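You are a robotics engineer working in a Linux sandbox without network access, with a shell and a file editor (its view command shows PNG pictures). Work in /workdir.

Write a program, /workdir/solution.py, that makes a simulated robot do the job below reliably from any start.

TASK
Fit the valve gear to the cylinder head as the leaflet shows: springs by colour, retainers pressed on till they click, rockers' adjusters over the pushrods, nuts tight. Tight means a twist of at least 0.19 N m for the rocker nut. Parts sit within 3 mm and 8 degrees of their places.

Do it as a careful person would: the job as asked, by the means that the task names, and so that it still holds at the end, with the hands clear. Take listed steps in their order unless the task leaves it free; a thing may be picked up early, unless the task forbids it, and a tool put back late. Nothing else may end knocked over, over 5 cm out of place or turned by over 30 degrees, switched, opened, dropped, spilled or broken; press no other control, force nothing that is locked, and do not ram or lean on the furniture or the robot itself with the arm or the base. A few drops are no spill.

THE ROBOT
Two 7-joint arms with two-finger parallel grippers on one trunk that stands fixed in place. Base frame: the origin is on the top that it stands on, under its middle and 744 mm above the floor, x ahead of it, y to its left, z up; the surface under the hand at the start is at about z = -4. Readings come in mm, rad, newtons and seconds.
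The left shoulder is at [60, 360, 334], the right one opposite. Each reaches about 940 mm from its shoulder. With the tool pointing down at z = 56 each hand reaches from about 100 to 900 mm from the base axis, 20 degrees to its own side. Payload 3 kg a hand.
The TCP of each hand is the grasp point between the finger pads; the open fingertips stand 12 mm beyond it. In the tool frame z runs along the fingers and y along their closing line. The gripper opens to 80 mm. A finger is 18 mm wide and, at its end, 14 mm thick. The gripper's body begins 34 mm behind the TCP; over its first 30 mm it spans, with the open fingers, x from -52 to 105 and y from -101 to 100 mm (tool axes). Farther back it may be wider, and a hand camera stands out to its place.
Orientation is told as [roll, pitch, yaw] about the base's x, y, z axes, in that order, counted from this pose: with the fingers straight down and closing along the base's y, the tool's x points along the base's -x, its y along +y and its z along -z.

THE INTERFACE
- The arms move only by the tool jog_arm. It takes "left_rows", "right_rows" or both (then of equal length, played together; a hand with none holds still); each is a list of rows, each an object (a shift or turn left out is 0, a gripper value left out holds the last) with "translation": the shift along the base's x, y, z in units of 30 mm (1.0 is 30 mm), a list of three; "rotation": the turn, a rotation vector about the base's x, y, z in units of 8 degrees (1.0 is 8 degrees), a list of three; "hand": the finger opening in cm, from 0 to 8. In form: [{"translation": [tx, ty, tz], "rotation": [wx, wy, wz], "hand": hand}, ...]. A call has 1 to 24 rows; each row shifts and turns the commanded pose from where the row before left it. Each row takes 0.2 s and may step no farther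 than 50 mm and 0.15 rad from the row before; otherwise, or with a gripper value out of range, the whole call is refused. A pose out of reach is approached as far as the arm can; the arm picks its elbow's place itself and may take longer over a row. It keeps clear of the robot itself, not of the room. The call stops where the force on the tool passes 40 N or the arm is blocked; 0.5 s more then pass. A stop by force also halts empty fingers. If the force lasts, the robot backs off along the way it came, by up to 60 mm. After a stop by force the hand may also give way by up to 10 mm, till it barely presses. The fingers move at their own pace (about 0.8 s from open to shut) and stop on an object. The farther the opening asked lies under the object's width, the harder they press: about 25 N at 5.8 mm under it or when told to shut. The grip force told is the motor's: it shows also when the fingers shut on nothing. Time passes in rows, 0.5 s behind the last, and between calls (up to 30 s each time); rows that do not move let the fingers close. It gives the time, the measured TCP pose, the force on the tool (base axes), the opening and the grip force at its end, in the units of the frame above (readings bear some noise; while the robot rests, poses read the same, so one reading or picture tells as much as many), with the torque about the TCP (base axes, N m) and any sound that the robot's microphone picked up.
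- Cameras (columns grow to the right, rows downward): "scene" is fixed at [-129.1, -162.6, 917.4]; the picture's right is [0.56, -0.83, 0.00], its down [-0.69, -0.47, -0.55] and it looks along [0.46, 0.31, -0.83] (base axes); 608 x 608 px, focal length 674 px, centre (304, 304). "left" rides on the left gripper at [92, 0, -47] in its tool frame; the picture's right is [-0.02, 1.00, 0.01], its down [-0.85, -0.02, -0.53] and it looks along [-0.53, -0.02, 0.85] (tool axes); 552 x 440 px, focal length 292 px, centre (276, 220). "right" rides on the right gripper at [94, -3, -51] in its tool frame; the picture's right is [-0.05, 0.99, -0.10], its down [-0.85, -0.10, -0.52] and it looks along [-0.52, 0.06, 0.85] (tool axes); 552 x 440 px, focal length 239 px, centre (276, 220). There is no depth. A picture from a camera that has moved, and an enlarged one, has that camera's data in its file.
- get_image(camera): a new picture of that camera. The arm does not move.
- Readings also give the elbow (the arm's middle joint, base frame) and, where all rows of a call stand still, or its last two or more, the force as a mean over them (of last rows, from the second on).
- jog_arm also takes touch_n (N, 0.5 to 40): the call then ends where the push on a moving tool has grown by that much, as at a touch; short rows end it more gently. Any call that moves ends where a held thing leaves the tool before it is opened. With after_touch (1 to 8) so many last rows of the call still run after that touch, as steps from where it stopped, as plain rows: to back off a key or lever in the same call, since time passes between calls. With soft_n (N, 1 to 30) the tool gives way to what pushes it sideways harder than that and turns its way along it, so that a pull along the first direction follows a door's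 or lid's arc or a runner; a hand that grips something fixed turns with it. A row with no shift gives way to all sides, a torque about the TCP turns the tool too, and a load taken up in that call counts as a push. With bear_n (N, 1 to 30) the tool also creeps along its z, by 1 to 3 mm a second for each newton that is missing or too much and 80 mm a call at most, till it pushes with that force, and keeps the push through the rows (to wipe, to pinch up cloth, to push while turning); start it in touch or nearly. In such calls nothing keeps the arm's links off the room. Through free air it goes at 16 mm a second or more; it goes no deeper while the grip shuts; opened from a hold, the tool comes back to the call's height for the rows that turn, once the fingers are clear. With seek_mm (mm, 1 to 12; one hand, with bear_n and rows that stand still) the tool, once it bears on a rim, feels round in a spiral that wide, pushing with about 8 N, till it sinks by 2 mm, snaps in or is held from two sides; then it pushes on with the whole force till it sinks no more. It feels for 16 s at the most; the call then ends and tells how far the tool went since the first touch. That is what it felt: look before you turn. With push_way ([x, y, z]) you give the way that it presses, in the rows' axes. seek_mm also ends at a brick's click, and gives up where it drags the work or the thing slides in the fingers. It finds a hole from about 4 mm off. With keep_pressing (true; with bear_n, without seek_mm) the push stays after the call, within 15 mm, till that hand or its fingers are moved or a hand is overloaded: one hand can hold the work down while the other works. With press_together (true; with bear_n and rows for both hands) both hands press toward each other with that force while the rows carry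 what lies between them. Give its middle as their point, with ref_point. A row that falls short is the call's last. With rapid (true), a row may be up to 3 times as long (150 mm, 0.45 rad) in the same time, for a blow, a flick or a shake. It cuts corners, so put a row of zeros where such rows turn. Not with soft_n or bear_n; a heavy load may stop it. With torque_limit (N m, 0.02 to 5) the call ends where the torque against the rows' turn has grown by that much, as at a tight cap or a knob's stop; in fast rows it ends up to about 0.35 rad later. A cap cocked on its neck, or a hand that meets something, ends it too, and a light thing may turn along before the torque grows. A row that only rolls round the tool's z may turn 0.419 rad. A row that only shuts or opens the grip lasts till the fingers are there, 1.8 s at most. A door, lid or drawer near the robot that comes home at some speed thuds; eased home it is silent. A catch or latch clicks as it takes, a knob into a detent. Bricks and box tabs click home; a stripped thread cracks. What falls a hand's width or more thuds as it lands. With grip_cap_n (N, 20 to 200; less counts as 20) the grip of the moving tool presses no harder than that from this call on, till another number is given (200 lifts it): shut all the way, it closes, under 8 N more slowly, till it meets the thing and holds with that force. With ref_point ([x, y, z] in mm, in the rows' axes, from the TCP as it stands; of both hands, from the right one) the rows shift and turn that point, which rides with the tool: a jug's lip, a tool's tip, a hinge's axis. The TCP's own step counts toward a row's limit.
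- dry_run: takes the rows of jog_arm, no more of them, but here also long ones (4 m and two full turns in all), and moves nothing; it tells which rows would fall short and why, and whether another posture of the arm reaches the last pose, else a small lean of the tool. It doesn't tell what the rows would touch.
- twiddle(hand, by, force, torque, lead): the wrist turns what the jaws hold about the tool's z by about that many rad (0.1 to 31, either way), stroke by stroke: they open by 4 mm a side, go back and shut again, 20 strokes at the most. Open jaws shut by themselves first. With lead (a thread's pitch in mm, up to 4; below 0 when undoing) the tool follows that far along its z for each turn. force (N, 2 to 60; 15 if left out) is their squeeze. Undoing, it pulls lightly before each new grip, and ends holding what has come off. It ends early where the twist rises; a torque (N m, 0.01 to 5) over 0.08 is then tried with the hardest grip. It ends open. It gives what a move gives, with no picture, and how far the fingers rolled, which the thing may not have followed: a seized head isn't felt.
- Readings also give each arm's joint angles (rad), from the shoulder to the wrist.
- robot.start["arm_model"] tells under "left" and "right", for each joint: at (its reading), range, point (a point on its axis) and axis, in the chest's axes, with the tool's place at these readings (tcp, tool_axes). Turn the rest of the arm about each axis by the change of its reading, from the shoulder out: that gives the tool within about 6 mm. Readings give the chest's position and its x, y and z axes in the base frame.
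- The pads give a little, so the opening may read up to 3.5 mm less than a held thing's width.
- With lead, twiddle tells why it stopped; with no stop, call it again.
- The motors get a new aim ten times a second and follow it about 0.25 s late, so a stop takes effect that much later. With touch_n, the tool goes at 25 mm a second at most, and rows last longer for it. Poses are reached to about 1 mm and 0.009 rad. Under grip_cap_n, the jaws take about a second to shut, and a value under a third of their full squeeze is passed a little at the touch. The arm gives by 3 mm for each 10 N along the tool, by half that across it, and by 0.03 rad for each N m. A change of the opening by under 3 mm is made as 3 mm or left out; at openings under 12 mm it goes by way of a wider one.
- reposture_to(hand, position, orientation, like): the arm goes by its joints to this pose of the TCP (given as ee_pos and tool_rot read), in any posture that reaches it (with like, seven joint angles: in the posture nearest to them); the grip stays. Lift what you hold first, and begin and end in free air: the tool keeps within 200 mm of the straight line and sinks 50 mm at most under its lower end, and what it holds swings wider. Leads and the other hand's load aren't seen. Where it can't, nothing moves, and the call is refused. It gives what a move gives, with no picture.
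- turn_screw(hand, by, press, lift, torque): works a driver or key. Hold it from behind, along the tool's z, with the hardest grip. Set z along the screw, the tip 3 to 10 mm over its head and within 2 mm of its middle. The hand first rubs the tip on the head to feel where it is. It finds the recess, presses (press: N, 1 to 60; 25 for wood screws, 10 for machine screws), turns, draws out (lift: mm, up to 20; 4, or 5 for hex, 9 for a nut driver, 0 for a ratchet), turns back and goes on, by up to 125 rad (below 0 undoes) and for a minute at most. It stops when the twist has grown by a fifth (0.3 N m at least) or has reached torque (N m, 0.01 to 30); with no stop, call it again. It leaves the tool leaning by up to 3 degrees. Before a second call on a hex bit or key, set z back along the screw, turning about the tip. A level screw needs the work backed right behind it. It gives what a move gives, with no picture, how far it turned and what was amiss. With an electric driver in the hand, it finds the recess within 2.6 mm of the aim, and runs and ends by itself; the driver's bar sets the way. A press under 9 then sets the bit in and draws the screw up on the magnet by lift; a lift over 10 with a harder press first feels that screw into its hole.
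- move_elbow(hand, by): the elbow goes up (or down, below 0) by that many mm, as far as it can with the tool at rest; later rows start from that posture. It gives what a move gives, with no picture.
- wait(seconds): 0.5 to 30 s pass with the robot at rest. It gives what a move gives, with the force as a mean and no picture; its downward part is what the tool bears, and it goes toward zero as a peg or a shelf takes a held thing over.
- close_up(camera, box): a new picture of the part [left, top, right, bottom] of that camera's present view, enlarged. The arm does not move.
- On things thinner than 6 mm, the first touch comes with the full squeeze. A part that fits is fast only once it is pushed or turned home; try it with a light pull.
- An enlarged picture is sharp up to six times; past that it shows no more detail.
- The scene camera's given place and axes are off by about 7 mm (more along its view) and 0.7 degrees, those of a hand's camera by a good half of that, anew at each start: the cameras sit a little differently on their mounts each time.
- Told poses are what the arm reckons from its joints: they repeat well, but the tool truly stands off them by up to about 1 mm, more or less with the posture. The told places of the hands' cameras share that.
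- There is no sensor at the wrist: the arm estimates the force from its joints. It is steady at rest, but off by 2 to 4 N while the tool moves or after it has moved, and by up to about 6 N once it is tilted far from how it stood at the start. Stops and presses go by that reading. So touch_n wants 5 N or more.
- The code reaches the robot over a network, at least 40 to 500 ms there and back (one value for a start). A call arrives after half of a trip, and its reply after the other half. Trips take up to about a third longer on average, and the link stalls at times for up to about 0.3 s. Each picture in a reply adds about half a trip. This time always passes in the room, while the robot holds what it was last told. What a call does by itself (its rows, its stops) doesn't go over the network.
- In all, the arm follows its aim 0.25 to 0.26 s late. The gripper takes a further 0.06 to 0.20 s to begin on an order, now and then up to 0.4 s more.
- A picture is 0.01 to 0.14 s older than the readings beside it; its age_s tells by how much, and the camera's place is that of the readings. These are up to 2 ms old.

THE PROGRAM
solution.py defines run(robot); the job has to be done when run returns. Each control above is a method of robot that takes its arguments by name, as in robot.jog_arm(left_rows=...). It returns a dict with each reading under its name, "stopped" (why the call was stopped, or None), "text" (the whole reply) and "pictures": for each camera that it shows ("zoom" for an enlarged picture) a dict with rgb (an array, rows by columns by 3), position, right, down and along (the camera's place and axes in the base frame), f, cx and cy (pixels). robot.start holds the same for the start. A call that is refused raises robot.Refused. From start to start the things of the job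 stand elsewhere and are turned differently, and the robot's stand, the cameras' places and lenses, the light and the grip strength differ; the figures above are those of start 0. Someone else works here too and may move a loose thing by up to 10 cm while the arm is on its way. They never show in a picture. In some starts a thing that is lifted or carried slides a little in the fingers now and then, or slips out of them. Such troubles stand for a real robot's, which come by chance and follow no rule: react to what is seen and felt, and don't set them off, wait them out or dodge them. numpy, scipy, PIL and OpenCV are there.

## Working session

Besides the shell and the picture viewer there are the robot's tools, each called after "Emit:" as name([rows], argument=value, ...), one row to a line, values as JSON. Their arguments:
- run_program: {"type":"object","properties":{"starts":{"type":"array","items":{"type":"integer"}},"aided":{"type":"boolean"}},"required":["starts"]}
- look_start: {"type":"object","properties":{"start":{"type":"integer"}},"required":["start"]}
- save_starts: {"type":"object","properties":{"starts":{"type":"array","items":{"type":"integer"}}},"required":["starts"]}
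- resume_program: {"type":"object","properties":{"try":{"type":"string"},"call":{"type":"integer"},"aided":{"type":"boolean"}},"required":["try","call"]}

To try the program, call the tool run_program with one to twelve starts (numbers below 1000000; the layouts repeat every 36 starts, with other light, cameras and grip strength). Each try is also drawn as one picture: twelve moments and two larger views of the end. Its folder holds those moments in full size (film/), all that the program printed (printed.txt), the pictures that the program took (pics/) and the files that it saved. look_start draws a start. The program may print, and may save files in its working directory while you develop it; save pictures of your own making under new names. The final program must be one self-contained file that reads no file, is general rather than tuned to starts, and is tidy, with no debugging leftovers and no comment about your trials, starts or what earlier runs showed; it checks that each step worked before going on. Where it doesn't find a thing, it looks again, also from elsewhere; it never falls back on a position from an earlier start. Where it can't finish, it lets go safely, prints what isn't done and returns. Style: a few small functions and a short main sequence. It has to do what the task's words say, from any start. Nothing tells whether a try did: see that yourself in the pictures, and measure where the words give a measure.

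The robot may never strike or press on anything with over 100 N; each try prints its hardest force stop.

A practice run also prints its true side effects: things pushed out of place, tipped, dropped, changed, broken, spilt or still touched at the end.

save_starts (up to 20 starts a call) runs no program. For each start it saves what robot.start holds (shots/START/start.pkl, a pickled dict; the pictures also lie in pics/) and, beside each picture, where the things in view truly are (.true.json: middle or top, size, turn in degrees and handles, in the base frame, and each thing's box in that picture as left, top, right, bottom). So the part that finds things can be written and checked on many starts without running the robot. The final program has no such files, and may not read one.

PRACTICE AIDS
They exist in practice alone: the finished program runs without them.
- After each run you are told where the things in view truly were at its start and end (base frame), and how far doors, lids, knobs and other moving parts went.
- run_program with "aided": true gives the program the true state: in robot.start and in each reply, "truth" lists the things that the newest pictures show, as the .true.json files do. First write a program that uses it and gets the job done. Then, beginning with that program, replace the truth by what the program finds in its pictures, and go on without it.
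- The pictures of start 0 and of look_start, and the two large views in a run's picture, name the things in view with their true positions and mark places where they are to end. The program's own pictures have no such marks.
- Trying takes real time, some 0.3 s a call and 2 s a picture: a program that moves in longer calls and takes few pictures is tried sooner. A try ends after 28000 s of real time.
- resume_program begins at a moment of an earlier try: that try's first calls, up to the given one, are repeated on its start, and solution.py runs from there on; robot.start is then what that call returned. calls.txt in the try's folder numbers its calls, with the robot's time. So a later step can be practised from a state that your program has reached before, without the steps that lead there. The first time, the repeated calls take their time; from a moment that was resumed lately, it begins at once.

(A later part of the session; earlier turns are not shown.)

```bash
cd /workdir && cat src/h_work.py
```

```text
# ---------------------------------------------------------------- the work

def withdraw(bench, arm, rise=50):
    """Takes the hand back up to the lane."""
    lane, hover, near = route(bench, arm, arm.aim, rise)
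    if distance(arm.aim, lane) > 3 or norm(turn_between(arm.aim, lane)) > 0.05:
        arm.jog(paced([arm.aim, near], 10))
        arm.go(hover, lane)


def sighted(bench, part, *views):
    return fit_part(part.kind, bench.shapes, part.pose, views, sway=0.12 * (part.kind == "rocker" or part.lean > 0.1))


def recheck(bench, part, view):
    """Makes sure from above that the part still lies as planned."""
    seen = sighted(bench, part, view)
    log('recheck', part.kind, part.place, seen.place, round(seen.lean, 2), round(seen.merit, 2))  # dev
    if seen.merit < 0.3 or norm((seen.place - part.place)[:2]) > 6:
        bench.loose.remove(part)
        bench.find_parts(part.kind, [view])
        if bench.is_vacant(part.pose, bench.loose):
            bench.mistaken.append(part)
        raise Trouble("the part was not where it had been seen")
    if part.kind == "rocker" or part.lean > 0.1:
        views = [view] + part.views
        seen = settle(sighted(bench, part, *views), bench.shapes, views)
        log('settled', seen.place, round(seen.lean, 2), round(seen.merit, 2))  # dev
        part.pose, part.views = seen.pose, seen.views


def adapted(bench, grip):
    """The grip, shifted to where its part has been seen last."""
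    def change(other):
        return distance(grip.held.pose, other.held.pose) + 30 * norm(turn_between(grip.hand, other.hand))

    best = min(grips(bench, grip.part), key=lambda other: change(other) + 0.2 * other.cost)
    if change(best) > 9 or abs(best.held.lean - grip.held.lean) > 0.4:
        raise Trouble("the part lies otherwise than planned")
    return best


def search(bench, kind):
    """Looks for a part that has gone astray: first under the hand, then all over the bench."""
    if bench.lacks_part:
        bench.find_parts(kind, [bench.look(bench.active)])
    if bench.lacks_part:
        bench.survey()
    if not any(part.kind == kind for part in bench.loose):
        bench.mistaken = []
        bench.survey()


def pick(bench, seat):
    """Takes a part for the seat."""
    arm, goal, gap, grip = plan_pick(bench, seat)
    part = grip.part
    log('PICK', seat, arm.side, part.place, 'lean', round(part.lean, 2), 'hand z', goal[:3, 2], 'gap', round(gap), 'held', grip.held.place, round(grip.held.lean, 2))  # dev
    arm.failures.append(goal)
    arm.open(gap)
    arm.travel(*route(bench, arm, goal)[:2])
    above = bench.look(arm)
    recheck(bench, part, above)
    arm.go(shifted(z=32) @ adapted(bench, grip).hand, step=20, touch_n=12)
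    near = bench.look(arm)
    seen = sighted(bench, part, above, near)
    log('near', seen.place, round(seen.lean, 2), round(seen.merit, 2), round(sighted(bench, seen, near).merit, 2), 'q', arm.joints)  # dev
    if sighted(bench, seen, near).merit < 0.22:
        raise Trouble("the part was lost from sight")
    part.pose = seen.pose
    grip = adapted(bench, grip)
    arm.go(shifted(z=24) @ grip.hand, step=8)
    arm.feel(grip.hand, 4, 7)
    if distance(arm.pose, grip.hand) > 3.5:
        raise Trouble("the fingers met something")
    arm.open(0)
    bench.loose.remove(part)
    if abs(arm.gap - gap + 11) > 13 or arm.gap < 6:
        arm.open(gap)
        raise Trouble("the grip missed")
    arm.failures.pop()
    arm.held = Part(part.kind, frame(apply(inv(arm.pose), grip.hand[:3, 3]) * (1, 0, 1)) @ grip.held.pose)
    withdraw(bench, arm, 32)
    sight_held(bench, arm)


def sight_held(bench, arm):
    """Updates how the part lies in the fingers. Gives the view, with the part among its screens."""
    if not arm.held:
        raise Trouble("the part slipped out of the fingers")
    view, shape, axes = bench.look(arm), bench.shapes[arm.held.kind], abs(arm.held.pose[:3, :3].T)
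    spread = np.r_[axes @ (1.5, 0.2, 3), axes @ (0.005, 0.08, 0.005)]
    fits = [fit(shape, view.hand @ shifted(z=-slip) @ arm.held.pose, [view], spread, [10, 7, 5, 4, 3, 2]) for slip in (0, 4)]
    pose, support = max(fits, key=lambda f: f[1])
    if support > 0.2:
        arm.held.pose = inv(view.hand) @ pose
    log('held', (inv(view.hand) @ pose)[:3, 3], (inv(view.hand) @ pose)[:3, 2], np.array([f[1] for f in fits]))  # dev
    return view.but(screens=view.screens + [(shape, pose)])


def set_down(bench, arm, seat):
    """Stands the held part on a free spot of the mat and looks at how it has come to rest."""
    goal = plan_drop(bench, resting_hands(bench, arm, seat))
    lane, hover, near = route(bench, arm, goal, 15)
    part = Part(seat.kind, goal @ arm.held.pose)
    log('SET DOWN', seat, part.place, round(part.lean, 2))  # dev
    arm.travel(lane, hover)
    spot = drum(*part.place[:2], 14, bench.board, bench.board)
    view = bench.look(arm)
    view = view.but(screens=view.screens + [(bench.shapes[seat.kind], view.hand @ inv(goal) @ part.pose)])
    log('spot', colour_share("mat", spot, [view]), view.shows(spot).mean())  # dev
    if view.shows(spot).mean() > 0.4 and colour_share("mat", spot, [view]) < 0.3:
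        bench.mat = bench.mat[norm(bench.mat - spot.mean(0), axis=1) > 25]
        raise Trouble("the spot on the mat was not free")
    arm.failures.append(goal)
    arm.go(near, step=20, touch_n=12)
    arm.feel(shifted(z=-4) @ goal, 2, 5)
    arm.failures.pop()
    arm.open(arm.gap + 10)
    arm.go(arm.aim @ shifted(z=14), shifted(z=25) @ arm.aim @ shifted(z=22), step=5)
    views = [bench.look(arm)]
    arm.go(hover)
    views.append(bench.look(arm))
    upright = frame(part.place) @ squared(part, UP)
    upright = shifted(z=bench.board - apply(upright, bench.shapes[seat.kind].corners)[:, 2].min()) @ upright
    part = settle(fit_part(seat.kind, bench.shapes, upright, views), bench.shapes, views)
    log('rests', part.place, round(part.lean, 2), round(part.merit, 2))  # dev
    if part.merit > 0.35:
        bench.loose.append(part)
    else:
        bench.find_parts(seat.kind, views[1:])
    arm.go(lane)


def aligned(bench, arm, seat):
    """The hand's pose that has the part in its seat, by one picture of both the part and the head."""
    if not bench.track_head(sight_held(bench, arm)):
        bench.counted = np.inf
        raise Trouble("the head was not where it had been seen")
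    yaw = 0 if seat.step == "rocker" else yaw_of(inv(bench.head) @ arm.pose @ arm.held.pose)
    return bench.seated(seat).pose @ turned(z=yaw) @ inv(arm.held.pose)


def lower(arm, height):
    """Goes straight down till a touch, or a little past the height, and slowly at the end."""
    goal = shifted(z=height - arm.aim[2, 3]) @ arm.aim
    if arm.aim[2, 3] < height + 4 or arm.feel(shifted(z=3) @ goal, 2.6, 6):
        arm.feel(shifted(z=-1.5) @ goal, 1.2, 6)


def insert(bench, arm, seat):
    """Lowers the held part onto its seat; a nut goes as far as its thread."""
    goal = plan_drop(bench, fitting_hands(bench, arm, seat, arm.held))
    entry, slack = seat.entry * bench.scale, seat.slack * bench.scale
    log('INSERT', seat, arm.side, goal[:3, 3])  # dev
    arm.travel(*route(bench, arm, goal)[:2])
    goal, seat.yaw, arm.clicked = aligned(bench, arm, seat), yaw_of(goal), False
    arm.go(shifted(z=entry + 9) @ goal, step=20, touch_n=12)
    for _ in range(3):
        goal = aligned(bench, arm, seat)
        arm.go(shifted(z=entry + 4) @ goal, step=4)
        lower(arm, goal[2, 3])
        log('short', arm.pose[:3, 3] - goal[:3, 3])  # dev
        if arm.held and arm.pose[2, 3] - goal[2, 3] > slack:
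            arm.bear(9, [arm.aim] * 4, 2, seek_mm=3)
            lower(arm, goal[2, 3])
            log('sought', arm.pose[:3, 3] - goal[:3, 3])  # dev
        if not arm.held:
            return
        sight_held(bench, arm)
        log('miss', apply(arm.pose, arm.held.place) - bench.seated(seat).place, 'q', arm.joints)  # dev
        if bench.is_home(seat, arm.pose @ arm.held.pose):
            return
        arm.go(shifted(z=entry + 9) @ goal, step=6)
    arm.failures.append(goal)
    raise Trouble("the part would not go on")


def over_seat(bench, seat, height):
    """The upright hand with its fingertips this high above the seated part's middle."""
    return frame(bench.seated(seat).place + (height + 12) * UP, seat.yaw * UP)


def is_on_seat(bench, arm, seat):
    """Looks whether the part is on its seat, and if in doubt from another side too."""
    seated, shape = bench.seated(seat), bench.shapes["rod top" if seat.step == "pushrod" else seat.kind]
    above = over_seat(bench, seat, (82 - seat.place[2]) * bench.scale + 14)
    for hand in (above, above @ frame(25 * UP, np.copysign(2, -arm.wrist(above)) * UP)):
        arm.travel(hand)
        view = bench.look(arm)
        pose, support = max((fit(shape, shifted(z=z) @ seated.pose, [view], [1, 1, 1, 0.03, 0.03, 0.02], [6, 4, 3, 2, 2])
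                             for z in np.arange(0, seat.slack, 3)), key=lambda f: f[1])
        log('confirm', seat, pose[:3, 3] - seated.place, pose[:3, 2], round(support, 2), 'empty', round(fit(shape, seated.pose @ shifted(52 * bench.scale), [view], [1, 1, 1, 0.03, 0.03, 0.02], [6, 4, 3, 2, 2])[1], 2))  # dev
        if support > 0.38 and bench.is_home(seat, pose):
            return True
    return False


def touch_top(bench, arm, seat):
    """Sets the fingertips on the part, either side of its hole. Gives its height above its seat."""
    top = bench.shapes[seat.kind].corners[:, 2].max()
    if abs(arm.gap - 13) > 2:
        arm.go(shifted(z=over_seat(bench, seat, top + 10)[2, 3] - arm.aim[2, 3]) @ arm.aim, step=12)
        arm.open(13)
    arm.travel(over_seat(bench, seat, top + 9))
    if arm.feel(over_seat(bench, seat, top - 6), 2.5, 6):
        raise Trouble("the part could not be felt on its seat")
    log('top', arm.pose[:3, 3] - over_seat(bench, seat, top)[:3, 3])  # dev
    return arm.pose[2, 3] - over_seat(bench, seat, top)[2, 3]


def click_home(bench, arm, seat):
    touch_top(bench, arm, seat)
    for force in (22, 30, 30):
        arm.bear(force, [arm.aim] * 6, 0.4 * force)
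        if arm.clicked:
            return
    arm.feel(shifted(z=-20) @ arm.aim, 1, 34)
    if not arm.clicked:
        raise Trouble("the retainer did not click")


def run_down(bench, arm, seat):
    """Spins the nut down its thread, stroke by stroke, till it stops."""
    start = over_seat(bench, seat, 1.5)
    stroke = max(free_stroke(bench, arm, start), 0.6)
    if not arm.held or arm.held.lean > 0.06 or abs(arm.held.place[0]) > 2:
        arm.open(25 * bench.scale + 12)
    for _ in range(int(48 / stroke)):
        if not arm.held:
            arm.roll(arm.wrist(start) - arm.wrist(arm.aim))
            arm.go(start, step=5, touch_n=12)
        arm.held = None
        if arm.twiddle(stroke, 1.2 * bench.scale):
            return


def tighten(bench, arm, seat):
    """The pads slip on the nut's side before it is tight, so the fingertips finish it, pressed on its top."""
    run_down(bench, arm, seat)
    twists = []
    while len(twists) < 3 or np.mean(twists[-3:]) < 0.22:
        if len(twists) > 7 or touch_top(bench, arm, seat) > 2:
            raise Trouble("the nut did not come tight")
        force = min((24.5 if len(twists) < 4 else 28) / bench.scale, 30)
        arm.jog([arm.aim] * 4, bear_n=force)
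        twists.append(arm.bear(force, [arm.aim @ turned(z=-0.05 * n) for n in range(1, 8)], 22))
    log('twists', np.array(twists))  # dev


def bring(bench, seat):
    """Takes a part one step nearer to its seat. Tells whether it is there."""
    withdraw(bench, bench.active)
    if bench.active.held:
        set_down(bench, bench.active, seat)
    elif seat.yaw is not None and is_on_seat(bench, bench.active, seat):
        return True
    seat.yaw = None
    withdraw(bench, bench.active)
    search(bench, seat.kind)
    pick(bench, seat)
    arm = bench.active
    handover = REGRIP + min(fitting_cost(bench, other, seat) for other in bench.arms)
    if not is_ready(arm.held) or fitting_cost(bench, arm, seat, arm.held) >= handover:
        return False
    insert(bench, arm, seat)
    if seat.step == "nut" and arm.held:
        run_down(bench, arm, seat)
    elif arm.held:
        arm.open(arm.gap + 8)
    arm.go(shifted(z=22) @ arm.aim, step=8)
    return is_on_seat(bench, arm, seat)


def secure(bench, seat):
    if seat.step == "retainer":
        click_home(bench, bench.active, seat)
    if seat.step == "nut":
        tighten(bench, bench.active, seat)
    bench.record(bench.fitted + [seat])
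    return True


def persist(action, tries, bench, seat):
    for _ in range(tries):
        try:
            if action(bench, seat):
                return
        except (Trouble, bench.active.robot.Refused) as trouble:
            print(f"{seat}: {trouble}")
    raise Trouble(f"{seat} could not be fitted")


def fill(bench, seat):
    for arm in bench.arms:
        arm.failures = arm.failures[-8:]
    persist(bring, 16, bench, seat)
    persist(secure, 4, bench, seat)


def prepare(bench):
    for arm in bench.arms:
        raised = shifted(z=max(330 - arm.aim[2, 3], 0)) @ arm.aim
        arm.go(raised, shifted(x=min(450 - raised[0, 3], 0)) @ raised)
    for _ in range(3):
        try:
            return bench.measure()
        except Trouble as trouble:
            print(trouble)
    raise Trouble("the bench could not be made out")


def stand_clear(bench):
    arm = bench.active
    if bench.shapes:
        withdraw(bench, arm)
    if arm.held:
        set_down(bench, arm, Seat(arm.held.kind, arm.held.kind.split()[-1], 0))
    arm.park()


def run(robot):
    bench = Bench(robot)
    try:
        prepare(bench)
        for step, station in itertools.product(STEPS, range(4)):
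            fill(bench, Seat(bench.colours[station] if step == "spring" else step, step, station))
    except (Trouble, robot.Refused) as trouble:
        left = list(itertools.product(STEPS, range(1, 5)))[len(bench.fitted):]
        print(f"Stopped, as {trouble}. Not done:", ", ".join(f"{step} {n}" for step, n in left))
    try:
        stand_clear(bench)
    except (Trouble, robot.Refused) as trouble:
        print(f"The hand could not be parked: {trouble}")
```

```bash
cd /workdir && cat src/e_arm.py src/b_parts.py
```

```text
# ---------------------------------------------------------------- the arms

class Trouble(Exception):
    """A step did not work."""


class Arm:
    KEEP_OUT = 315
    PARKED = [-0.99, -0.35, 0.0, 2.5, 0.0, 1.0, -0.79]

    def __init__(self, robot, side):
        self.robot, self.side, self.reply = robot, side, robot.start
        self.sign = 1 if side == "left" else -1
        self.shoulder = np.array([60.0, 360.0 * self.sign])
        self.aim = self.pose
        self.mount, self.gain, self.held = np.eye(4), np.float32(1), None
        self.clicked, self.failures = False, []

    @property
    def pose(self):
        return hand_pose(self.reply, self.side)

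    @property
    def gap(self):
        return self.reply[self.side + "_finger_gap"]

    @property
    def joints(self):
        return np.array(self.reply[self.side + "_joint angles"])

    def radius(self, pose):
        return norm(pose[:2, 3] - self.shoulder)

    def easy_yaw(self, place):
        """The yaw that leaves the wrist in the middle of its range."""
        x, y = place[:2] - self.shoulder
        return np.arctan2(y, x) - self.sign * np.pi / 4

    def wrist(self, pose):
        return (yaw_of(pose) - self.easy_yaw(pose[:3, 3]) + np.pi) % (2 * np.pi) - np.pi

    def strain(self, pose):
        """A cost that grows toward the ends of the reach and near poses that have failed."""
        radius = self.radius(pose @ shifted(z=180))
        spare = np.array([radius - 210 - 0.45 * min(pose[2, 3], 150), 780 - radius, 360 + self.sign * pose[1, 3],
                          60 * (2.75 - abs(self.wrist(pose)))])
        failed = sum(1 + 3 * (norm(turn_between(pose, other)) < 0.45) for other in self.failures if distance(pose, other) < 25)
        return (30 / spare).sum() + failed if spare.min() > 0 else np.inf

    def pushed_out(self, pose, radius=KEEP_OUT):
        return frame([*(pose[:2, 3] - self.shoulder) * max(radius / self.radius(pose) - 1, 0), 0]) @ pose

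    def way(self, start, goal):
        """Poses from start to goal that go round the arm's own foot and keep the wrist in range."""
        ends = np.array([[*p[:3, 3], self.wrist(p), *turn_between(turned(z=yaw_of(p)), p)] for p in (start, goal)])
        radius = min(self.KEEP_OUT, self.radius(start), self.radius(goal))
        poses = []
        for state in np.linspace(*ends, 7)[1:]:
            place = self.pushed_out(frame(state[:3]), radius)[:3, 3]
            poses.append(frame(place, state[4:]) @ turned(z=state[3] + self.easy_yaw(place)))
        return poses

    def rows(self, poses):
        return {self.side + "_rows": [
            {"translation": ((b[:3, 3] - a[:3, 3]) / 30).tolist(), "rotation": (np.degrees(turn_between(a, b)) / 8).tolist()}
            for a, b in zip([self.aim] + poses, poses)]}

    def can_follow(self, poses):
        return "short" not in self.robot.dry_run(**self.rows(self.way(self.aim, poses[0]) + poses[1:]))["text"]

    def jog(self, poses, **how):
        self.note(self.robot.jog_arm(**self.rows(poses), **how), poses[-1])

    def note(self, reply, aim):
        """Keeps the reckoned aim of the motors near to what the arm reads."""
        self.reply = reply
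        arrived = not reply["stopped"] and distance(aim, self.pose) < 3
        self.aim = blend(aim, self.pose, 0.4) if arrived else self.pose
        self.clicked |= any(sound in reply.get("heard", "") for sound in ("snap", "click"))
        if self.gap < 4:
            self.held = None

    def follow(self, poses, step=36.0, **how):
        """Moves through the poses. Tells whether it got to the end or was stopped."""
        poses = paced([self.aim] + poses, step)
        for first in range(0, len(poses), 24):
            chunk = poses[first:first + 24]
            self.jog(chunk, **how)
            if self.reply["stopped"]:
                return False
            if distance(chunk[-1], self.pose) > (5 if "short" in self.reply["text"] else 13):
                raise Trouble(f"the {self.side} arm fell short")
        return True

    def go(self, *poses, step=36.0, **how):
        if not self.follow(list(poses), step, **how):
            raise Trouble(self.reply["stopped"])

    def travel(self, goal, *beyond):
        self.go(*self.way(self.aim, goal), *beyond)

    def feel(self, goal, step=5.0, force=9):
        """A slow straight move that ends at a touch. Tells whether it got to the goal."""
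        return self.follow([goal], step, touch_n=force)

    def bear(self, force, poses, lift, **how):
        """Presses along the tool through the poses, then eases off. Gives the twist that it ended with."""
        self.jog(poses, bear_n=force, **how)
        twist = self.reply[self.side + "_torque"][2]
        self.jog([shifted(z=lift) @ self.aim])
        self.aim = self.pose
        return twist - self.reply[self.side + "_torque"][2]

    def roll(self, angle):
        self.jog([self.aim @ turned(z=a) for a in np.linspace(0, angle, int(abs(angle) / 0.38) + 2)[1:]])

    def twiddle(self, by, lead):
        """Turns a nut between the fingers. Tells whether it has run home."""
        reply = self.robot.twiddle(hand=self.side, by=float(by), lead=float(lead), torque=0.12)
        self.note(reply, hand_pose(reply, self.side))
        return "twist" in (reply["stopped"] or "")

    def open(self, gap):
        self.held = None
        self.note(self.robot.jog_arm(**{self.side + "_rows": [{"hand": float(np.clip(gap, 0, 80)) / 10}]}), self.aim)

    def park(self):
        """Gets out of the other arm's way, and undoes the drift of the elbow."""
        place, turn = [290, 710 * self.sign, 300], [0, 0, 0.2 * self.sign]
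        if distance(frame(place), self.pose) > 20:
            self.travel(frame(place, turn))
        if abs(self.joints - self.PARKED).max() > 0.3:
            with contextlib.suppress(self.robot.Refused):
                self.note(self.robot.reposture_to(hand=self.side, position=place, orientation=turn, like=self.PARKED),
                          frame(place, turn))

    def picture(self):
        return View(self.robot.get_image(camera=self.side)["pictures"][self.side], self.pose, self.gap)


# ---------------------------------------------------------------- the parts, in nominal mm
# The head's origin is the middle of its deck: x along the studs, y toward the pushrods.
# A part's origin is its middle, z up as it is fitted; a rocker's adjuster lies at +y.

STATIONS = (-78, -26, 26, 78)
SPAN = 32
LABEL_Y = -51.6
DECK = 46
BOARD = 11.5


def head_solids():
    solids = [box(-115.5, 115.5, -57.7, 57.7, -DECK, 0), box(-122.8, 122.8, -52, 64.8, -5.8, -3.3)]
    for x in STATIONS:
        solids += [box(x - 13.5, x + 13.5, -11.8, 11.8, 0, 40), drum(x, 0, 4, 40, 69),
                   box(x - 13.5, x - 10.6, -11.8, 11.8, 40, 43.2), box(x + 10.6, x + 13.5, -11.8, 11.8, 40, 43.2),
                   drum(x, -SPAN, 3.5, 5, 45), lathe(x, -SPAN, (7.6, 0), (7.6, 8.4), (5.8, 11.3)),
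                   drum(x, SPAN, 6.5, -0.1, 0.02), box(x - 10.8, x + 10.8, -56.1, -47.2, -0.1, 0.1)]
    return solids


def rocker_solids():
    solids = [box(-10, 10, -12, 12, -9, 9), drum(0, 0, 4.5, -9.02, 9.02),
              lathe(0, -SPAN, (5.4, -2.6), (6.9, -0.6), (6.9, 4.3), (5.4, 6.3)),
              lathe(0, SPAN, (5.1, -2.3), (6.1, -0.8), (6.1, 5.6), (5.1, 7.1)),
              drum(0, SPAN, 5.9, 7.1, 11.1, sides=6), drum(0, SPAN, 2.9, 11.1, 14.3, sides=10)]
    return solids + [np.vstack([box(-5.7, 5.7, 11.9 * s, 12 * s, -4, 7.5), box(-4.3, 4.3, 29 * s, 29.1 * s, -0.7, 5.6)])
                     for s in (-1, 1)]


SPRING = [drum(0, 0, 12, -17, 17), drum(0, 0, 8.4, -17.02, 17.02)]
SOLIDS = {
    "red spring": SPRING,
    "blue spring": SPRING,
    "retainer": [drum(0, 0, 12.5, -4.5, 4.5), drum(0, 0, 5, -4.52, 4.52)],
    "pushrod": [lathe(0, 0, (5, -33), (6, -32), (6, 32), (5, 33))],
    "rocker": rocker_solids(),
    "nut": [drum(0, 0, 12.5, -3, 9), drum(0, 0, 8, -9, -3), drum(0, 0, 5, -9.02, 9.02)],
}
# A standing pushrod's sides mirror what is round them, so it is known by its top.
ROD_TOP = lathe(0, 0, (6, 24), (6, 32), (5, 33))
# Per step: the seat's y and z on the head, how far above it the part comes free, and how far it may rest when let go.
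STEPS = {"spring": (-SPAN, 17, 46, 2.5), "retainer": (-SPAN, 38.5, 12, 4), "pushrod": (SPAN, 11, 22, 2.5),
         "rocker": (0, 49, 30, 2), "nut": (0, 67, 12, 8.5)}
# How far above an upright part's middle the fingertips hold it.
HOLD = {"red spring": 6, "blue spring": 6, "retainer": -2.5, "pushrod": 18, "rocker": -3, "nut": -0.5}
# The lean from which a part that is let go still comes to stand.
RIGHTING = {"red spring": 0.42, "blue spring": 0.42, "retainer": 0.8, "pushrod": 0.06, "rocker": 0.65, "nut": 0.45}
# Mean and spread of log red/green, log green/blue and log brightness, against the grey of the deck.
TINTS = {
    "red spring": ((0.72, 0.06, -0.4), (0.2, 0.14, 0.6)),
    "blue spring": ((-0.38, -0.5, -0.4), (0.14, 0.15, 0.6)),
    "retainer": ((-0.04, -0.1, -0.5), (0.05, 0.08, 0.5)),
    "pushrod": ((0.02, 0.06, -0.1), (0.05, 0.08, 0.4)),
    "rocker": ((0.01, 0.05, -0.3), (0.05, 0.08, 0.45)),
    "nut": ((0.17, 0.72, -0.1), (0.1, 0.22, 0.6)),
    "paper": ((0.0, 0.02, 0.3), (0.06, 0.09, 0.3)),
    "red cloth": ((0.65, 0.12, -0.3), (0.16, 0.1, 0.7)),
    "blue cloth": ((-0.24, -0.33, -0.6), (0.09, 0.11, 0.7)),
    "mat": ((-0.19, 0.1, -0.25), (0.05, 0.07, 0.5)),
}


def part_shapes(scale):
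    shapes = {kind: Shape([scale * solid for solid in solids], 1.5) for kind, solids in SOLIDS.items()}
    return shapes | {"rod top": Shape([scale * ROD_TOP], 1.0, floor=24.2 * scale)}
```

```bash
cd /workdir && cat src/f_bench.py; cat dev/s.sh dev/lg.sh; cat dev/mk.py
```

```text
# ---------------------------------------------------------------- the bench

LIKELY, SURE = 0.4, 0.62


class Seat:
    """A part's place on the head."""

    def __init__(self, kind, step, station):
        y, z, self.entry, self.slack = STEPS[step]
        self.kind, self.step, self.station, self.place = kind, step, station, np.array([STATIONS[station], y, z])
        self.yaw = None

    def __str__(self):
        return f"{self.kind} {self.station + 1}"


class Bench:
    """What is known of the head, the loose parts and the things that stand round them."""

    def __init__(self, robot):
        self.arms = [Arm(robot, "left"), Arm(robot, "right")]
        self.active, self.scale, self.head = None, 1.0, np.eye(4)
        self.body, self.shapes = Shape(head_solids(), 4), {}
        self.fitted, self.loose, self.mistaken, self.colours = [], [], [], []
        self.counted, self.shifts = 0, itertools.cycle((0, 50, -40))
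        self.leaflet = self.cloths = self.rack = self.mat = np.zeros((0, 3))

    @property
    def board(self):
        return self.head[2, 3] - DECK * self.scale

    @property
    def lane(self):
        """The height at which a hand and its load pass over everything."""
        return self.head[2, 3] + 122 * self.scale + 28

    @property
    def lacks_part(self):
        return len(self.loose + self.fitted) < self.counted

    def use(self, arm):
        for other in self.arms:
            if other is not arm:
                other.park()
        self.active = arm

    def corrected(self, arm, view):
        return view.but(pose=view.pose @ arm.mount, rgb=view.rgb * arm.gain, screens=view.screens + [(self.body, self.head)])

    def look(self, arm):
        return self.corrected(arm, arm.picture())

    def sweep(self, arm, shift):
        """Pictures from straight above the arm's half of the bench."""
        self.use(arm)
        arm.open(0)
        views = []
        for n, y in enumerate((530, 380, 230, 80)):
            for x in (335 + shift / 4, 455 - shift / 4)[::(-1) ** n]:
                arm.travel(frame((x, arm.sign * (y + shift), 260 + shift / 2), (0, 0.55, 0)))
                views.append(arm.picture())
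        return views

    def circle(self, arm, place):
        """Pictures of one place from all round."""
        self.use(arm)
        arm.open(80)
        above = arm.pushed_out(frame((*place[:2], 195)), 330)
        views = []
        for wrist in (2.25, 0.75, -0.75, -2.25):
            arm.travel(above @ turned(z=arm.easy_yaw(place) + arm.sign * wrist))
            views.append(arm.picture())
        return views

    def find_head(self, views):
        """The head's likeliest pose, with its size, and the view that shows it."""
        bare = Shape(head_solids(), 4)
        found = [(*fit(bare, guess, [view], [5, 5, 0, 0, 0, 0.05], [6, 4, 3, 2]), view)
                 for view in views for guess in head_guesses(view)]
        pose, support, view = max(found, key=lambda f: f[1], default=(None, 0, None))
        log('find_head', support)  # dev
        if support < 0.5:
            raise Trouble("the cylinder head was not found")
        return pose, view

    def calibrate(self, arm, views, guess, eye):
        """Finds how the arm's camera sits and what it takes for grey. Gives the head's pose, with its size."""
        close = self.circle(arm, guess[:3, 3])
        pads = Shape([box(-9, 9, a * s, b * s, -9.8, 5.5) for s in (-1, 1) for a, b in ((40, 49), (49, 54))], 1)
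        tries = []
        for start in (shifted(z=z) for z in (-7, 0, 7)):
            moved = [view.but(pose=view.pose @ start, screens=[]) for view in close]
            rough = start @ calibrate(pads, [view.hand for view in close], moved, [3, 3, 4] + [0] * 8, np.geomspace(20, 3, 8))[1]
            moved = [view.but(pose=view.pose @ rough) for view in views + close]
            for grow in (0.96, 1, 1.04):
                poses = [eye @ frame(scale=grow) @ inv(eye) @ guess] * len(moved)
                support, mount, pose = calibrate(self.body, poses, moved, [2, 2, 3] + [0.007] * 3 + [5, 5, 8, 0.02, 0.03],
                                                 [16, 16, 12, 12, 8, 6, 4, 3, 2, 2, 2])
                tries.append((support, rough @ mount, pose))
        support, arm.mount, pose = max(tries, key=lambda t: t[0])
        log('calibrate', arm.side, np.array([t[0] for t in tries]), arm.mount[:3, 3], pose[:3, 3], norm(pose[:3, 0]))  # dev
        if support < 0.48:
            raise Trouble("the cylinder head could not be measured")
        deck = apply(pose, [(x, y, 0.5) for x in range(-104, 105, 13) for y in range(-40, 53, 13)])
        moved = [view.but(pose=view.pose @ arm.mount, screens=view.screens + [(self.body, pose)]) for view in close]
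        greys = np.vstack([view.colours(view.pixels(deck))[view.shows(deck)] for view in moved])
        arm.gain = np.float32(135 / np.median(greys, 0))
        return pose

    def measure(self):
        """Finds the head, calibrates both cameras on it and takes stock of the bench."""
        shift = next(self.shifts)
        views = {arm: self.sweep(arm, shift) for arm in self.arms}
        guess, view = self.find_head(sum(views.values(), []))
        poses = [self.calibrate(arm, views[arm], guess, view.pose) for arm in self.arms[::-1]]
        self.scale = np.mean([norm(pose[:3, 0]) for pose in poses])
        self.head = frame(poses[-1][:3, 3], yaw_of(poses[-1]) * UP)
        self.shapes = part_shapes(self.scale)
        self.record([])
        self.take_stock([self.corrected(arm, view) for arm in self.arms for view in views[arm]])

    def survey(self):
        """Looks over the whole bench again, from other places than the last time."""
        arms, shift = sorted(self.arms, key=lambda arm: arm is not self.active), next(self.shifts)
        views = [(arm, view) for arm in arms for view in self.sweep(arm, shift)]
        near = sorted((self.corrected(*pair) for pair in views), key=lambda view: distance(view.pose, self.head))[:4]
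        if not self.track_head(*near):
            guess = self.find_head(near)[0]
            self.head = frame((*guess[:2, 3], self.head[2, 3]), yaw_of(guess) * UP)
            self.track_head(*near)
        self.take_stock([self.corrected(*pair) for pair in views])

    def take_stock(self, views):
        table = self.board - BOARD
        self.leaflet = bulk(views, "paper", table, 290)
        self.cloths = np.vstack([bulk(views, kind, table, 115) for kind in ("red cloth", "blue cloth")])
        self.loose = []
        for kind in ("red spring", "blue spring", "nut", "rocker", "retainer", "pushrod"):
            self.find_parts(kind, views)
        self.counted = len(self.loose + self.fitted)
        racked = [part for part in self.loose if part.kind == "pushrod" and part.place[2] > self.board + 36 * self.scale]
        self.rack = np.vstack([self.rack] + [drum(*rod.place[:2], 26, self.board, self.board + 21 * self.scale) for rod in racked])
        grid = np.array(list(itertools.product(range(120, 560, 6), range(-560, 560, 6), [self.board])))
        green = sum((likeness(view.colours(view.pixels(grid)), "mat") > 0.4) & view.shows(grid) for view in views)
        self.mat = grid[green > 1]
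        if not self.fitted:
            self.colours = [max(("red spring", "blue spring"), key=lambda kind: colour_share(kind, label, views))
                            for label in (self.on_head(box(x - 8.5, x + 8.5, -54, -49, 0.5, 0.6)) for x in STATIONS)]
        log('stock', self.colours, *[f'\n   {p.kind} {p.place} lean {p.lean:.2f} merit {p.merit:.2f}' for p in self.loose])  # dev

    def find_parts(self, kind, views):
        """Adds the parts of one kind to the loose ones."""
        shape, found, tried = self.shapes[kind], [], []
        missing = (2 if "spring" in kind else 4) - sum(known.kind == kind for known in self.fitted + self.loose)
        guesses = [guess for view in views * (missing > 0) for guess in part_guesses(view, kind, shape, self.board - 3)]
        for _, pose in sorted(guesses, key=lambda guess: -guess[0]):
            if sum(part.merit > SURE for part in found) >= missing or len(tried) > 120:
                break
            if self.is_vacant(pose, self.loose + found) and sum(distance(pose, other) < 12 for other in tried) < 3:
                tried.append(pose)
                part = max((fit_part(kind, self.shapes, shifted(z=z) @ pose, views) for z in (-8, 3)), key=lambda p: p.merit)
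                part = settle(part, self.shapes, part.views) if part.merit > 0.28 else part
                if part.merit > LIKELY and self.is_vacant(part.pose, self.loose + found) and self.is_resting(part):
                    found.append(part)
        log('found', kind, len(guesses), len(tried), np.array(sorted([p.merit for p in found])[::-1]))  # dev
        self.loose += sorted(found, key=lambda part: -part.merit)[:missing]

    def is_vacant(self, pose, parts):
        place = pose[:3, 3]
        taken = [norm(self.points(part) - place, axis=1).min() < 11 for part in parts + self.mistaken]
        in_head = (abs(apply(inv(self.head), place)[:2] / self.scale - (0, 3)) < (126, 65)).all()
        return in_work_area(place) and not (any(taken) or in_head or (norm(self.leaflet[:, :2] - place[:2], axis=1) < 8).any())

    def is_resting(self, part):
        return -BOARD - 4 < apply(part.pose, self.shapes[part.kind].corners)[:, 2].min() - self.board < 10

    def points(self, part):
        return apply(part.pose, np.vstack([self.shapes[part.kind].points[::4], self.shapes[part.kind].corners]))

    def obstacles(self, target=None):
        """Points on all that a hand must keep clear of, when it goes for the target."""
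        clouds = [self.leaflet, self.rack, apply(self.head, self.body.points)]
        clouds += [self.points(part) for part in self.loose if part is not target]
        if target and self.points(target)[:, 2].min() < self.board - 5:
            clouds.append(self.mat - 1.5 * UP)
        points = np.vstack(clouds)
        return points[np.unique((points / 3).round(), axis=0, return_index=True)[1]]

    def on_head(self, points):
        return apply(self.head, self.scale * np.asarray(points))

    def seated(self, seat):
        return Part(seat.kind, self.head @ frame(self.scale * seat.place))

    def is_home(self, seat, pose):
        miss = pose[:3, 3] - self.seated(seat).place
        return norm(miss[:2]) < 2.8 and miss[2] < seat.slack * self.scale

    def record(self, fitted):
        self.fitted = fitted
        solids = head_solids() + [solid + seat.place for seat in fitted for solid in SOLIDS[seat.kind]]
        self.body = Shape([self.scale * solid for solid in solids], 3)

    def track_head(self, *views):
        """Updates the head's pose. Tells whether it is still about there."""
        views = [view.but(screens=[screen for screen in view.screens if screen[0] is not self.body]) for view in views]
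        pose, support = fit(self.body, self.head, views, [2, 2, 1, 0, 0, 0.01], [8, 6, 4, 3, 2, 2])
        log('head', pose[:3, 3], round(yaw_of(pose), 4), round(support, 2))  # dev
        if support > 0.42:
            self.head = pose
        return support > 0.42


#!/bin/sh
# high-level log of a run
grep -v '^  #\|^   [a-z]\|^found\|^ranked\|^calibrate' /workdir/runs/$1/log.txt | sed 's/  */ /g; s/\[ /[/g; s/ \]/]/g; s/\.0\([],]\)/\1/g' | tr '\n' '|' | sed 's/|=====/\n=====/g; s/|PICK/\nPICK/g; s/|INSERT/\nINSERT/g; s/|SET/\nSET/g; s/|PRINT/\nPRINT/g'; echo
#!/bin/sh
sed "s/stops so far[^N]*N//; s/; the commanded pose now lies on the row's line, as far along as [a-z ]*//; s/; the commanded pose is now the m[a-z ]*//; s/the force on the tool changed by as much as was asked/touch/; s/, ('valve gear leaflet'[^)]*)//; s/ (\(left\|right\) hand)//" /workdir/runs/$1/log.txt | grep -v get_image
# mk.py [RUN STATE [only-expression]] -> dev solution.py
import sys,glob,zlib,base64,pickle
s=''.join(open(f).read() for f in sorted(glob.glob('/workdir/src/*.py')))+open('/workdir/dev/wrap.py').read()
a=sys.argv[1:]
if a and a[0]!='-':
    b=open(f'/workdir/runs/{a[0]}/state_{a[1]}.pkl','rb').read(); print('call',pickle.loads(b)['call'])
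    s+=f'_STATE = {base64.b64encode(zlib.compress(b))!r}\n'
if len(a)>2: s+=f'_ONLY = lambda b, seat: {a[2]}\n'
open('/workdir/solution.py','w').write(s)
import re,ast,builtins
src=''.join(open(f).read() for f in sorted(glob.glob('/workdir/src/*.py')))
have=set(re.findall(r'def (\w+)',src))|{n.attr for n in ast.walk(ast.parse(src)) if isinstance(n,ast.Attribute) and isinstance(n.ctx,ast.Store)}|{'KEEP_OUT','PARKED'}
for o,at in set(re.findall(r'\b(bench|arm|seat|part|grip|view|self|held|active|seen)\.(\w+)',src)):
    if at not in have: print('LINT attr',o,at)
T=ast.parse(src); names=set(dir(builtins))|{'log','trouble'}
for n in ast.walk(T):
    if isinstance(n,ast.Name) and isinstance(n.ctx,ast.Store): names.add(n.id)
    if isinstance(n,(ast.FunctionDef,ast.ClassDef)): names.add(n.name)
    if isinstance(n,ast.arg): names.add(n.arg)
    if isinstance(n,ast.alias): names.add(n.asname or n.name)
for n in {n.id for n in ast.walk(T) if isinstance(n,ast.Name)}-names: print('LINT name',n)
import symtable
top=symtable.symtable(src,'s','exec'); G={x.get_name() for x in top.get_symbols() if x.is_assigned() or x.is_imported()}|set(dir(builtins))|{'log','trouble'}
def walk(t):
    for x in t.get_symbols():
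        if x.is_global() and x.get_name() not in G: print('LINT global',t.get_name(),x.get_name())
    for c in t.get_children(): walk(c)
walk(top)
```

```bash
cd /workdir && sh dev/s.sh 027_start2 | cut -c1-220 | head -120
```

```text
find_head 0.7081829860736191|stock ['red spring', 'blue spring', 'blue spring', 'red spring'] 
===== rocker 1 call 61 t 93.5
PICK rocker 1 right [382.18 -48.04 21.72] lean 0.03 hand z [-0.03 -0.01 1.] gap 33 held [-0. 0. -8.93] 0.0| TRUE ([382, -48, 22], -66, 0)|recheck rocker [382.18 -48.04 21.72] [381.43 -48.49 21.84] 0.02 0.72|settled [382.
INSERT rocker 1 right [285.52 213.08 117.66]| TRUE ([286, 213, 203], -91, 2)|held [0.8 -0.09 -10.45] [0.04 -0. 1.] [0.45 0.33]|head [285.25 134.35 57.84] -1.5816 0.55| TRUE ([286, 214, 151], -91, 2)|held [0.95 -0.2 -10.4
===== rocker 2 call 91 t 171.0
PICK rocker 2 right [353. -101.81 19.5] lean 0.06 hand z [-0.05 -0.01 1.] gap 33 held [0. 0. -8.93] 0.0| TRUE ([352, -102, 22], -75, 0)|recheck rocker [353. -101.81 19.5] [352.8 -101.74 20.42] 0.04 0.85|settled [352.88 -
INSERT rocker 2 right [286.08 160.7 115.98]| TRUE ([285, 161, 204], -91, 0)|held [1.01 -0.04 -7.86] [-0.02 -0. 1.] [0.52 0.24]|head [285.32 134.46 58.01] -1.5826 0.61| TRUE ([286, 161, 151], -90, 0)|held [1.01 0.03 -7.85
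===== rocker 3 call 119 t 211.3
PRINT rocker 3: no free way was found
PICK rocker 3 right [198.02 -244.05 19.36] lean 0.04 hand z [0.48 -0.21 0.85] gap 33 held [1.53 0. -8.5] 0.55| TRUE ([198, -244, 22], 66, 0)|recheck rocker [198.02 -244.05 19.36] [197.68 -243.96 19.01] 0.04 0.7|settled [
SET DOWN rocker 3 [390.03 -158. 19.78] 0.0| TRUE ([390, -159, 205], -180, 1)|spot 0.059620740513006844 0.2| TRUE ([390, -159, 22], 180, 0)| TRUE ([390, -159, 22], 180, 0)|rests [390.13 -158.08 19.68] 0.02 0.79
PICK rocker 3 right [390.13 -158.08 19.68] lean 0.02 hand z [-0. -0.02 1.] gap 33 held [-0.01 0. -8.93] 0.0| TRUE ([390, -159, 22], 180, 0)|recheck rocker [390.13 -158.08 19.68] [389.92 -159.23 20.32] 0.03 0.82|settled [
INSERT rocker 3 right [285.36 107.6 117.59]| TRUE ([285, 107, 204], -91, 0)|held [0.46 0.11 -9.58] [-0.01 0. 1.] [0.53 0.24]|head [285.48 134.29 57.74] -1.5825 0.6| TRUE ([285, 107, 150], -91, 0)|held [0.55 -0.02 -9.09] 
===== rocker 4 call 183 t 312.1
PICK rocker 4 left [154.98 -37.6 10.35] lean 1.53 hand z [-0.14 0.06 0.99] gap 81 held [-1. -0. -18.54] 1.38| TRUE ([152, -37, 9], 11, 90)|recheck rocker [154.98 -37.6 10.35] [153.93 -38.45 9.13] 1.57 0.61|settled [154.1
PRINT rocker 4: the grip missed| TRUE ([153, -43, 9], 16, 90)
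PICK rocker 4 right [155. -43.88 8.28] lean 1.58 hand z [-0.15 0.04 0.99] gap 81 held [-1. -0. -18.25] 1.43| TRUE ([153, -43, 9], 16, 90)|recheck rocker [155. -43.88 8.28] [155.23 -43.26 8.24] 1.58 0.58|settled [155.04 -
PRINT rocker 4: the fingers met something
PICK rocker 4 right [154.56 -43.28 9.93] lean 1.58 hand z [-0.28 0.09 0.96] gap 37 held [2. -0. -19.12] 1.28| TRUE ([153, -43, 9], 16, 90)|recheck rocker [154.56 -43.28 9.93] [152.54 -42.66 8.37] 1.36 0.58|settled [154.7
PRINT rocker 4: the part slipped out of the fingers
PICK rocker 4 right [105.48 -25.58 7.36] lean 1.59 hand z [0. 0.01 1.] gap 37 held [-13. 0. -6.01] 1.59| TRUE ([109, -26, 9], -38, 90)|recheck rocker [105.48 -25.58 7.36] [106.05 -26.18 7.74] 1.56 0.6|settled [106.52 -26
PRINT rocker 4: the part was lost from sight
PICK rocker 4 left [106.52 -26.26 9.36] lean 1.57 hand z [0. 0.01 1.] gap 37 held [-13. 0. -5.6] 1.57| TRUE ([115, 62, 9], -41, 90)|recheck rocker [106.52 -26.26 9.36] [105.23 -25.14 10.27] 1.54 0.05
PRINT rocker 4: the part was not where it had been seen
PICK rocker 4 left [111.31 61.63 6.2] lean 1.6 hand z [-0. -0.01 1.] gap 37 held [-13. 0. -6.05] 1.6| TRUE ([115, 62, 9], -41, 90)|recheck rocker [111.31 61.63 6.2] [111.34 61.2 6.97] 1.59 0.67|settled [111.55 61.13 7.4]
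SET DOWN rocker 4 [390.07 -158.13 32.16] 0.87| TRUE ([391, -157, 219], -150, 50)|spot 0.9444263935089111 0.85| TRUE ([403, -155, 21], 176, 90)| TRUE ([403, -155, 21], 176, 90)|rests [400.35 -156.19 21.33] 1.6 0.73
PICK rocker 4 left [400.35 -156.19 21.33] lean 1.6 hand z [0.13 0.07 0.99] gap 82 held [-1. -0. -18.09] 1.45| TRUE ([403, -155, 21], 176, 90)|recheck rocker [400.35 -156.19 21.33] [401.5 -156.41 21.09] 1.55 0.73|settled 
PRINT rocker 4: the grip missed| TRUE ([402, -156, 21], 176, 90)
PICK rocker 4 right [400.57 -157.25 21.41] lean 1.55 hand z [0.13 0.08 0.99] gap 37 held [-14. -0. -5.6] 1.4| TRUE ([402, -156, 21], 176, 90)|recheck rocker [400.57 -157.25 21.41] [400.5 -156.81 21.81] 1.57 0.68|settled 
SET DOWN rocker 4 [390.32 -158. 32.34] 0.56| TRUE ([391, -160, 219], 91, 32)|spot 0.0 0.0| TRUE ([387, -173, 21], -70, 90)| TRUE ([387, -173, 21], -70, 90)|rests [388.17 -167.97 28.15] 0.74 0.25| TRUE ([387, -173, 21], -
PICK rocker 4 right [388.86 -169.41 15.68] lean 1.54 hand z [-0.09 0.01 1.] gap 82 held [0. 0. -17.77] 1.54| TRUE ([387, -173, 21], -70, 90)|recheck rocker [388.86 -169.41 15.68] [388.74 -168.53 16.04] 1.56 0.57|settled 
PRINT rocker 4: the grip missed| TRUE ([387, -173, 21], -178, 90)
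PICK rocker 4 right [388.14 -168.97 17.2] lean 1.55 hand z [-0.09 0.01 1.] gap 82 held [0. 0. -17.7] 1.55| TRUE ([387, -173, 21], -178, 90)|recheck rocker [388.14 -168.97 17.2] [388.29 -168.95 16.98] 1.55 0.56|settled [3
PRINT rocker 4: the grip missed| TRUE ([383, -172, 21], -178, 90)
PICK rocker 4 left [384.5 -168.76 17.11] lean 1.56 hand z [-0.12 -0.29 0.95] gap 37 held [3. -0. -19.25] 1.26| TRUE ([383, -172, 21], -178, 90)|recheck rocker [384.5 -168.76 17.11] [383.58 -170.7 18.68] 1.56 0.67|settled
SET DOWN rocker 4 [390.09 -134.05 24.21] 0.96| TRUE ([389, -135, 193], 59, 56)|spot 0.973264060369352 1.0| TRUE ([385, -142, 21], -80, 90)| TRUE ([385, -142, 21], -80, 90)|rests [386.56 -140.77 19.76] 1.56 0.62
PICK rocker 4 right [386.56 -140.77 19.76] lean 1.56 hand z [-0. 0. 1.] gap 82 held [0. 0. -17.67] 1.56| TRUE ([385, -142, 21], -80, 90)|recheck rocker [386.56 -140.77 19.76] [386.48 -139.65 20.01] 1.57 0.58|settled [386
PRINT rocker 4: the grip missed| TRUE ([386, -142, 21], 178, 90)
PICK rocker 4 left [387.27 -140.79 16.76] lean 2.87 hand z [-0.42 -0.62 0.66] gap 37 held [13. 0. -9.33] 2.03| TRUE ([386, -142, 21], 178, 90)|recheck rocker [387.27 -140.79 16.76] [385.47 -142.48 17.] 2.96 0.47|settled 
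PRINT rocker 4: the part lies otherwise than planned
PICK rocker 4 left [386.54 -140.27 21.27] lean 1.52 hand z [-0.16 -0.25 0.96] gap 37 held [15. 0. -5.6] 1.22| TRUE ([386, -142, 21], 178, 90)|recheck rocker [386.54 -140.27 21.27] [387.09 -140.41 20.9] 1.56 0.72|settled 
SET DOWN rocker 4 [389.99 -109.99 23.77] 1.12| TRUE ([389, -111, 209], 59, 65)|spot 0.9749450567292004 1.0| TRUE ([385, -116, 21], -80, 90)| TRUE ([385, -116, 21], -80, 90)|rests [387.04 -114.89 20.08] 1.56 0.66
PICK rocker 4 right [387.04 -114.89 20.08] lean 1.56 hand z [-0. 0. 1.] gap 82 held [0. -0. -17.66] 1.56| TRUE ([385, -116, 21], -80, 90)|recheck rocker [387.04 -114.89 20.08] [386.92 -113.77 20.02] 1.58 0.61|settled [38
PRINT rocker 4: the grip missed| TRUE ([386, -116, 21], 179, 90)
PICK rocker 4 left [387.9 -113.8 20.23] lean 1.58 hand z [-0.36 -0.66 0.66] gap 37 held [16. 0. -5.6] 0.73| TRUE ([386, -116, 21], 179, 90)|recheck rocker [387.9 -113.8 20.23] [386.5 -114.67 19.46] 1.49 0.79|settled [386
PRINT rocker 4: the part slipped out of the fingers
PRINT Stopped, as rocker 4 could not be fitted. Not done: spring 4, retainer 1, retainer 2, retainer 3, retainer 4, pushrod 1, pushrod 2, pushrod 3, pushrod 4, rocker 1, rocker 2, rocker 3, rocker 4, nut 1, nut 2, nut 3,
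```

```bash
cd /workdir && for s in 2 10 27 1; do echo "== $s"; sh dev/lg.sh 027_start$s | grep -B3 "grip missed" | grep -v "^--" | cut -c1-170 | grep -v PRINT | awk 'NR%3==2'; done
```

```text
== 2
  #198 jog l t=347.6  [152.7, -37.4, 28.9] [0.007, -0.15, -0.337] F[-1.5, 1.7, 3.7] Tz-0.11 g24.2/25.9
  #275 jog l t=496.7  [403.0, -155.6, 39.8] [0.009, -0.152, -2.69] F[0.8, 0.8, 5.5] Tz0.05 g24.2/26.1 stops so far: 1
  #315 jog r t=573.9  [387.2, -170.4, 40.1] [0.003, 0.002, 1.501] F[-1.8, -2.3, 9.1] Tz-0.02 g23.9/26.3 stops so far: 1
  #328 jog r t=593.8  [387.2, -170.0, 39.6] [0.007, 0.002, 1.508] F[-2.6, -2.3, 5.1] Tz-0.06 g24.2/26.5 stops so far: 1
  #368 jog r t=670.6  [386.9, -139.8, 39.8] [0.003, 0.0, 1.037] F[-1.5, -2.8, 6.2] Tz0.06 g24.2/26.0 
  #413 jog r t=753.6  [386.8, -114.4, 39.5] [0.004, 0.005, 1.044] F[-2.5, -1.9, 6.5] Tz0.03 g24.2/26.0 
== 10
  #156 jog r t=275.1  [142.3, -6.9, 29.0] [-0.171, 0.293, 0.686] F[1.2, 0.9, 0.3] Tz0.05 g24.7/27.6
  #169 jog r t=295.6  [143.8, -5.1, 28.3] [-0.174, 0.29, 0.681] F[1.6, 1.9, -1.4] Tz0.03 g24.8/28.0
  #182 jog r t=316.2  [144.3, -3.7, 28.4] [-0.171, 0.3, 0.691] F[-0.2, -2.2, 1.4] Tz-0.02 g24.8/28.2
  #245 jog r t=434.9  [144.9, -1.5, 28.4] [-0.197, 0.298, 0.693] F[-1.6, -0.2, -1.1] Tz0.14 g24.8/28.2
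  #273 jog r t=495.9  [144.9, 0.8, 28.5] [-0.196, 0.297, 0.693] F[-1.7, 0.0, -0.8] Tz0.02 g24.8/28.1
  #312 jog l t=575.0  [394.6, -212.3, 37.3] [0.009, 0.002, -3.138] F[-0.2, 1.6, 2.0] Tz-0.05 g24.7/27.9
  #352 jog r t=649.6  [390.0, -224.7, 37.4] [-0.007, -0.003, 1.532] F[1.4, 0.7, 4.5] Tz0.19 g24.7/27.7
== 27
  #102 jog r t=234.2  [436.5, -154.3, 23.1] [-0.019, 0.298, -0.356] F[0.1, 1.0, 1.9] Tz-0.05 g25.4/32.0
  #161 jog r t=359.8  [211.9, -380.2, 30.1] [0.227, 0.686, -0.62] F[1.8, 0.1, 8.9] Tz-0.11 g25.3/31.9
== 1
  #101 jog r t=206.4  [159.6, 109.6, 7.8] [0.002, -0.002, 0.042] F[-0.1, -0.2, 0.3] Tz0.06 g24.4/30.3
  #117 jog l t=242.0  [161.3, 110.4, 9.2] [0.0, -0.002, 0.031] F[0.5, -1.9, 0.0] Tz-0.11 g24.4/30.4
  #131 jog l t=270.9  [157.7, 110.4, 11.9] [-0.071, 0.548, 3.119] F[-0.8, -2.5, 0.1] Tz0.05 g24.1/30.0
  #157 jog r t=329.4  [160.2, 109.2, 8.8] [-0.002, 0.548, -3.14] F[-1.8, -0.9, -0.2] Tz0.04 g23.9/30.2
  #177 jog r t=366.4  [167.1, 110.2, 7.3] [-0.003, -0.002, 0.026] F[0.1, -1.3, 0.9] Tz-0.11 g24.4/29.9
  #194 jog l t=402.7  [169.1, 111.4, 7.9] [-0.002, 0.002, 0.009] F[0.0, -4.2, -1.1] Tz0.08 g24.4/30.1
  #216 jog l t=435.2  [165.5, 111.1, 11.1] [-0.056, 0.547, 3.11] F[-1.8, -2.9, -1.3] Tz-0.01 g24.4/30.0
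  #267 jog r t=535.3  [165.2, 111.7, 9.4] [-0.04, 0.544, 3.103] F[-5.0, -2.0, -0.9] Tz-0.08 g24.4/30.3
  #314 jog l t=622.8  [170.3, 111.9, 8.7] [-0.002, 0.0, -0.018] F[-0.4, -2.2, -1.6] Tz0.07 g24.4/30.2
```

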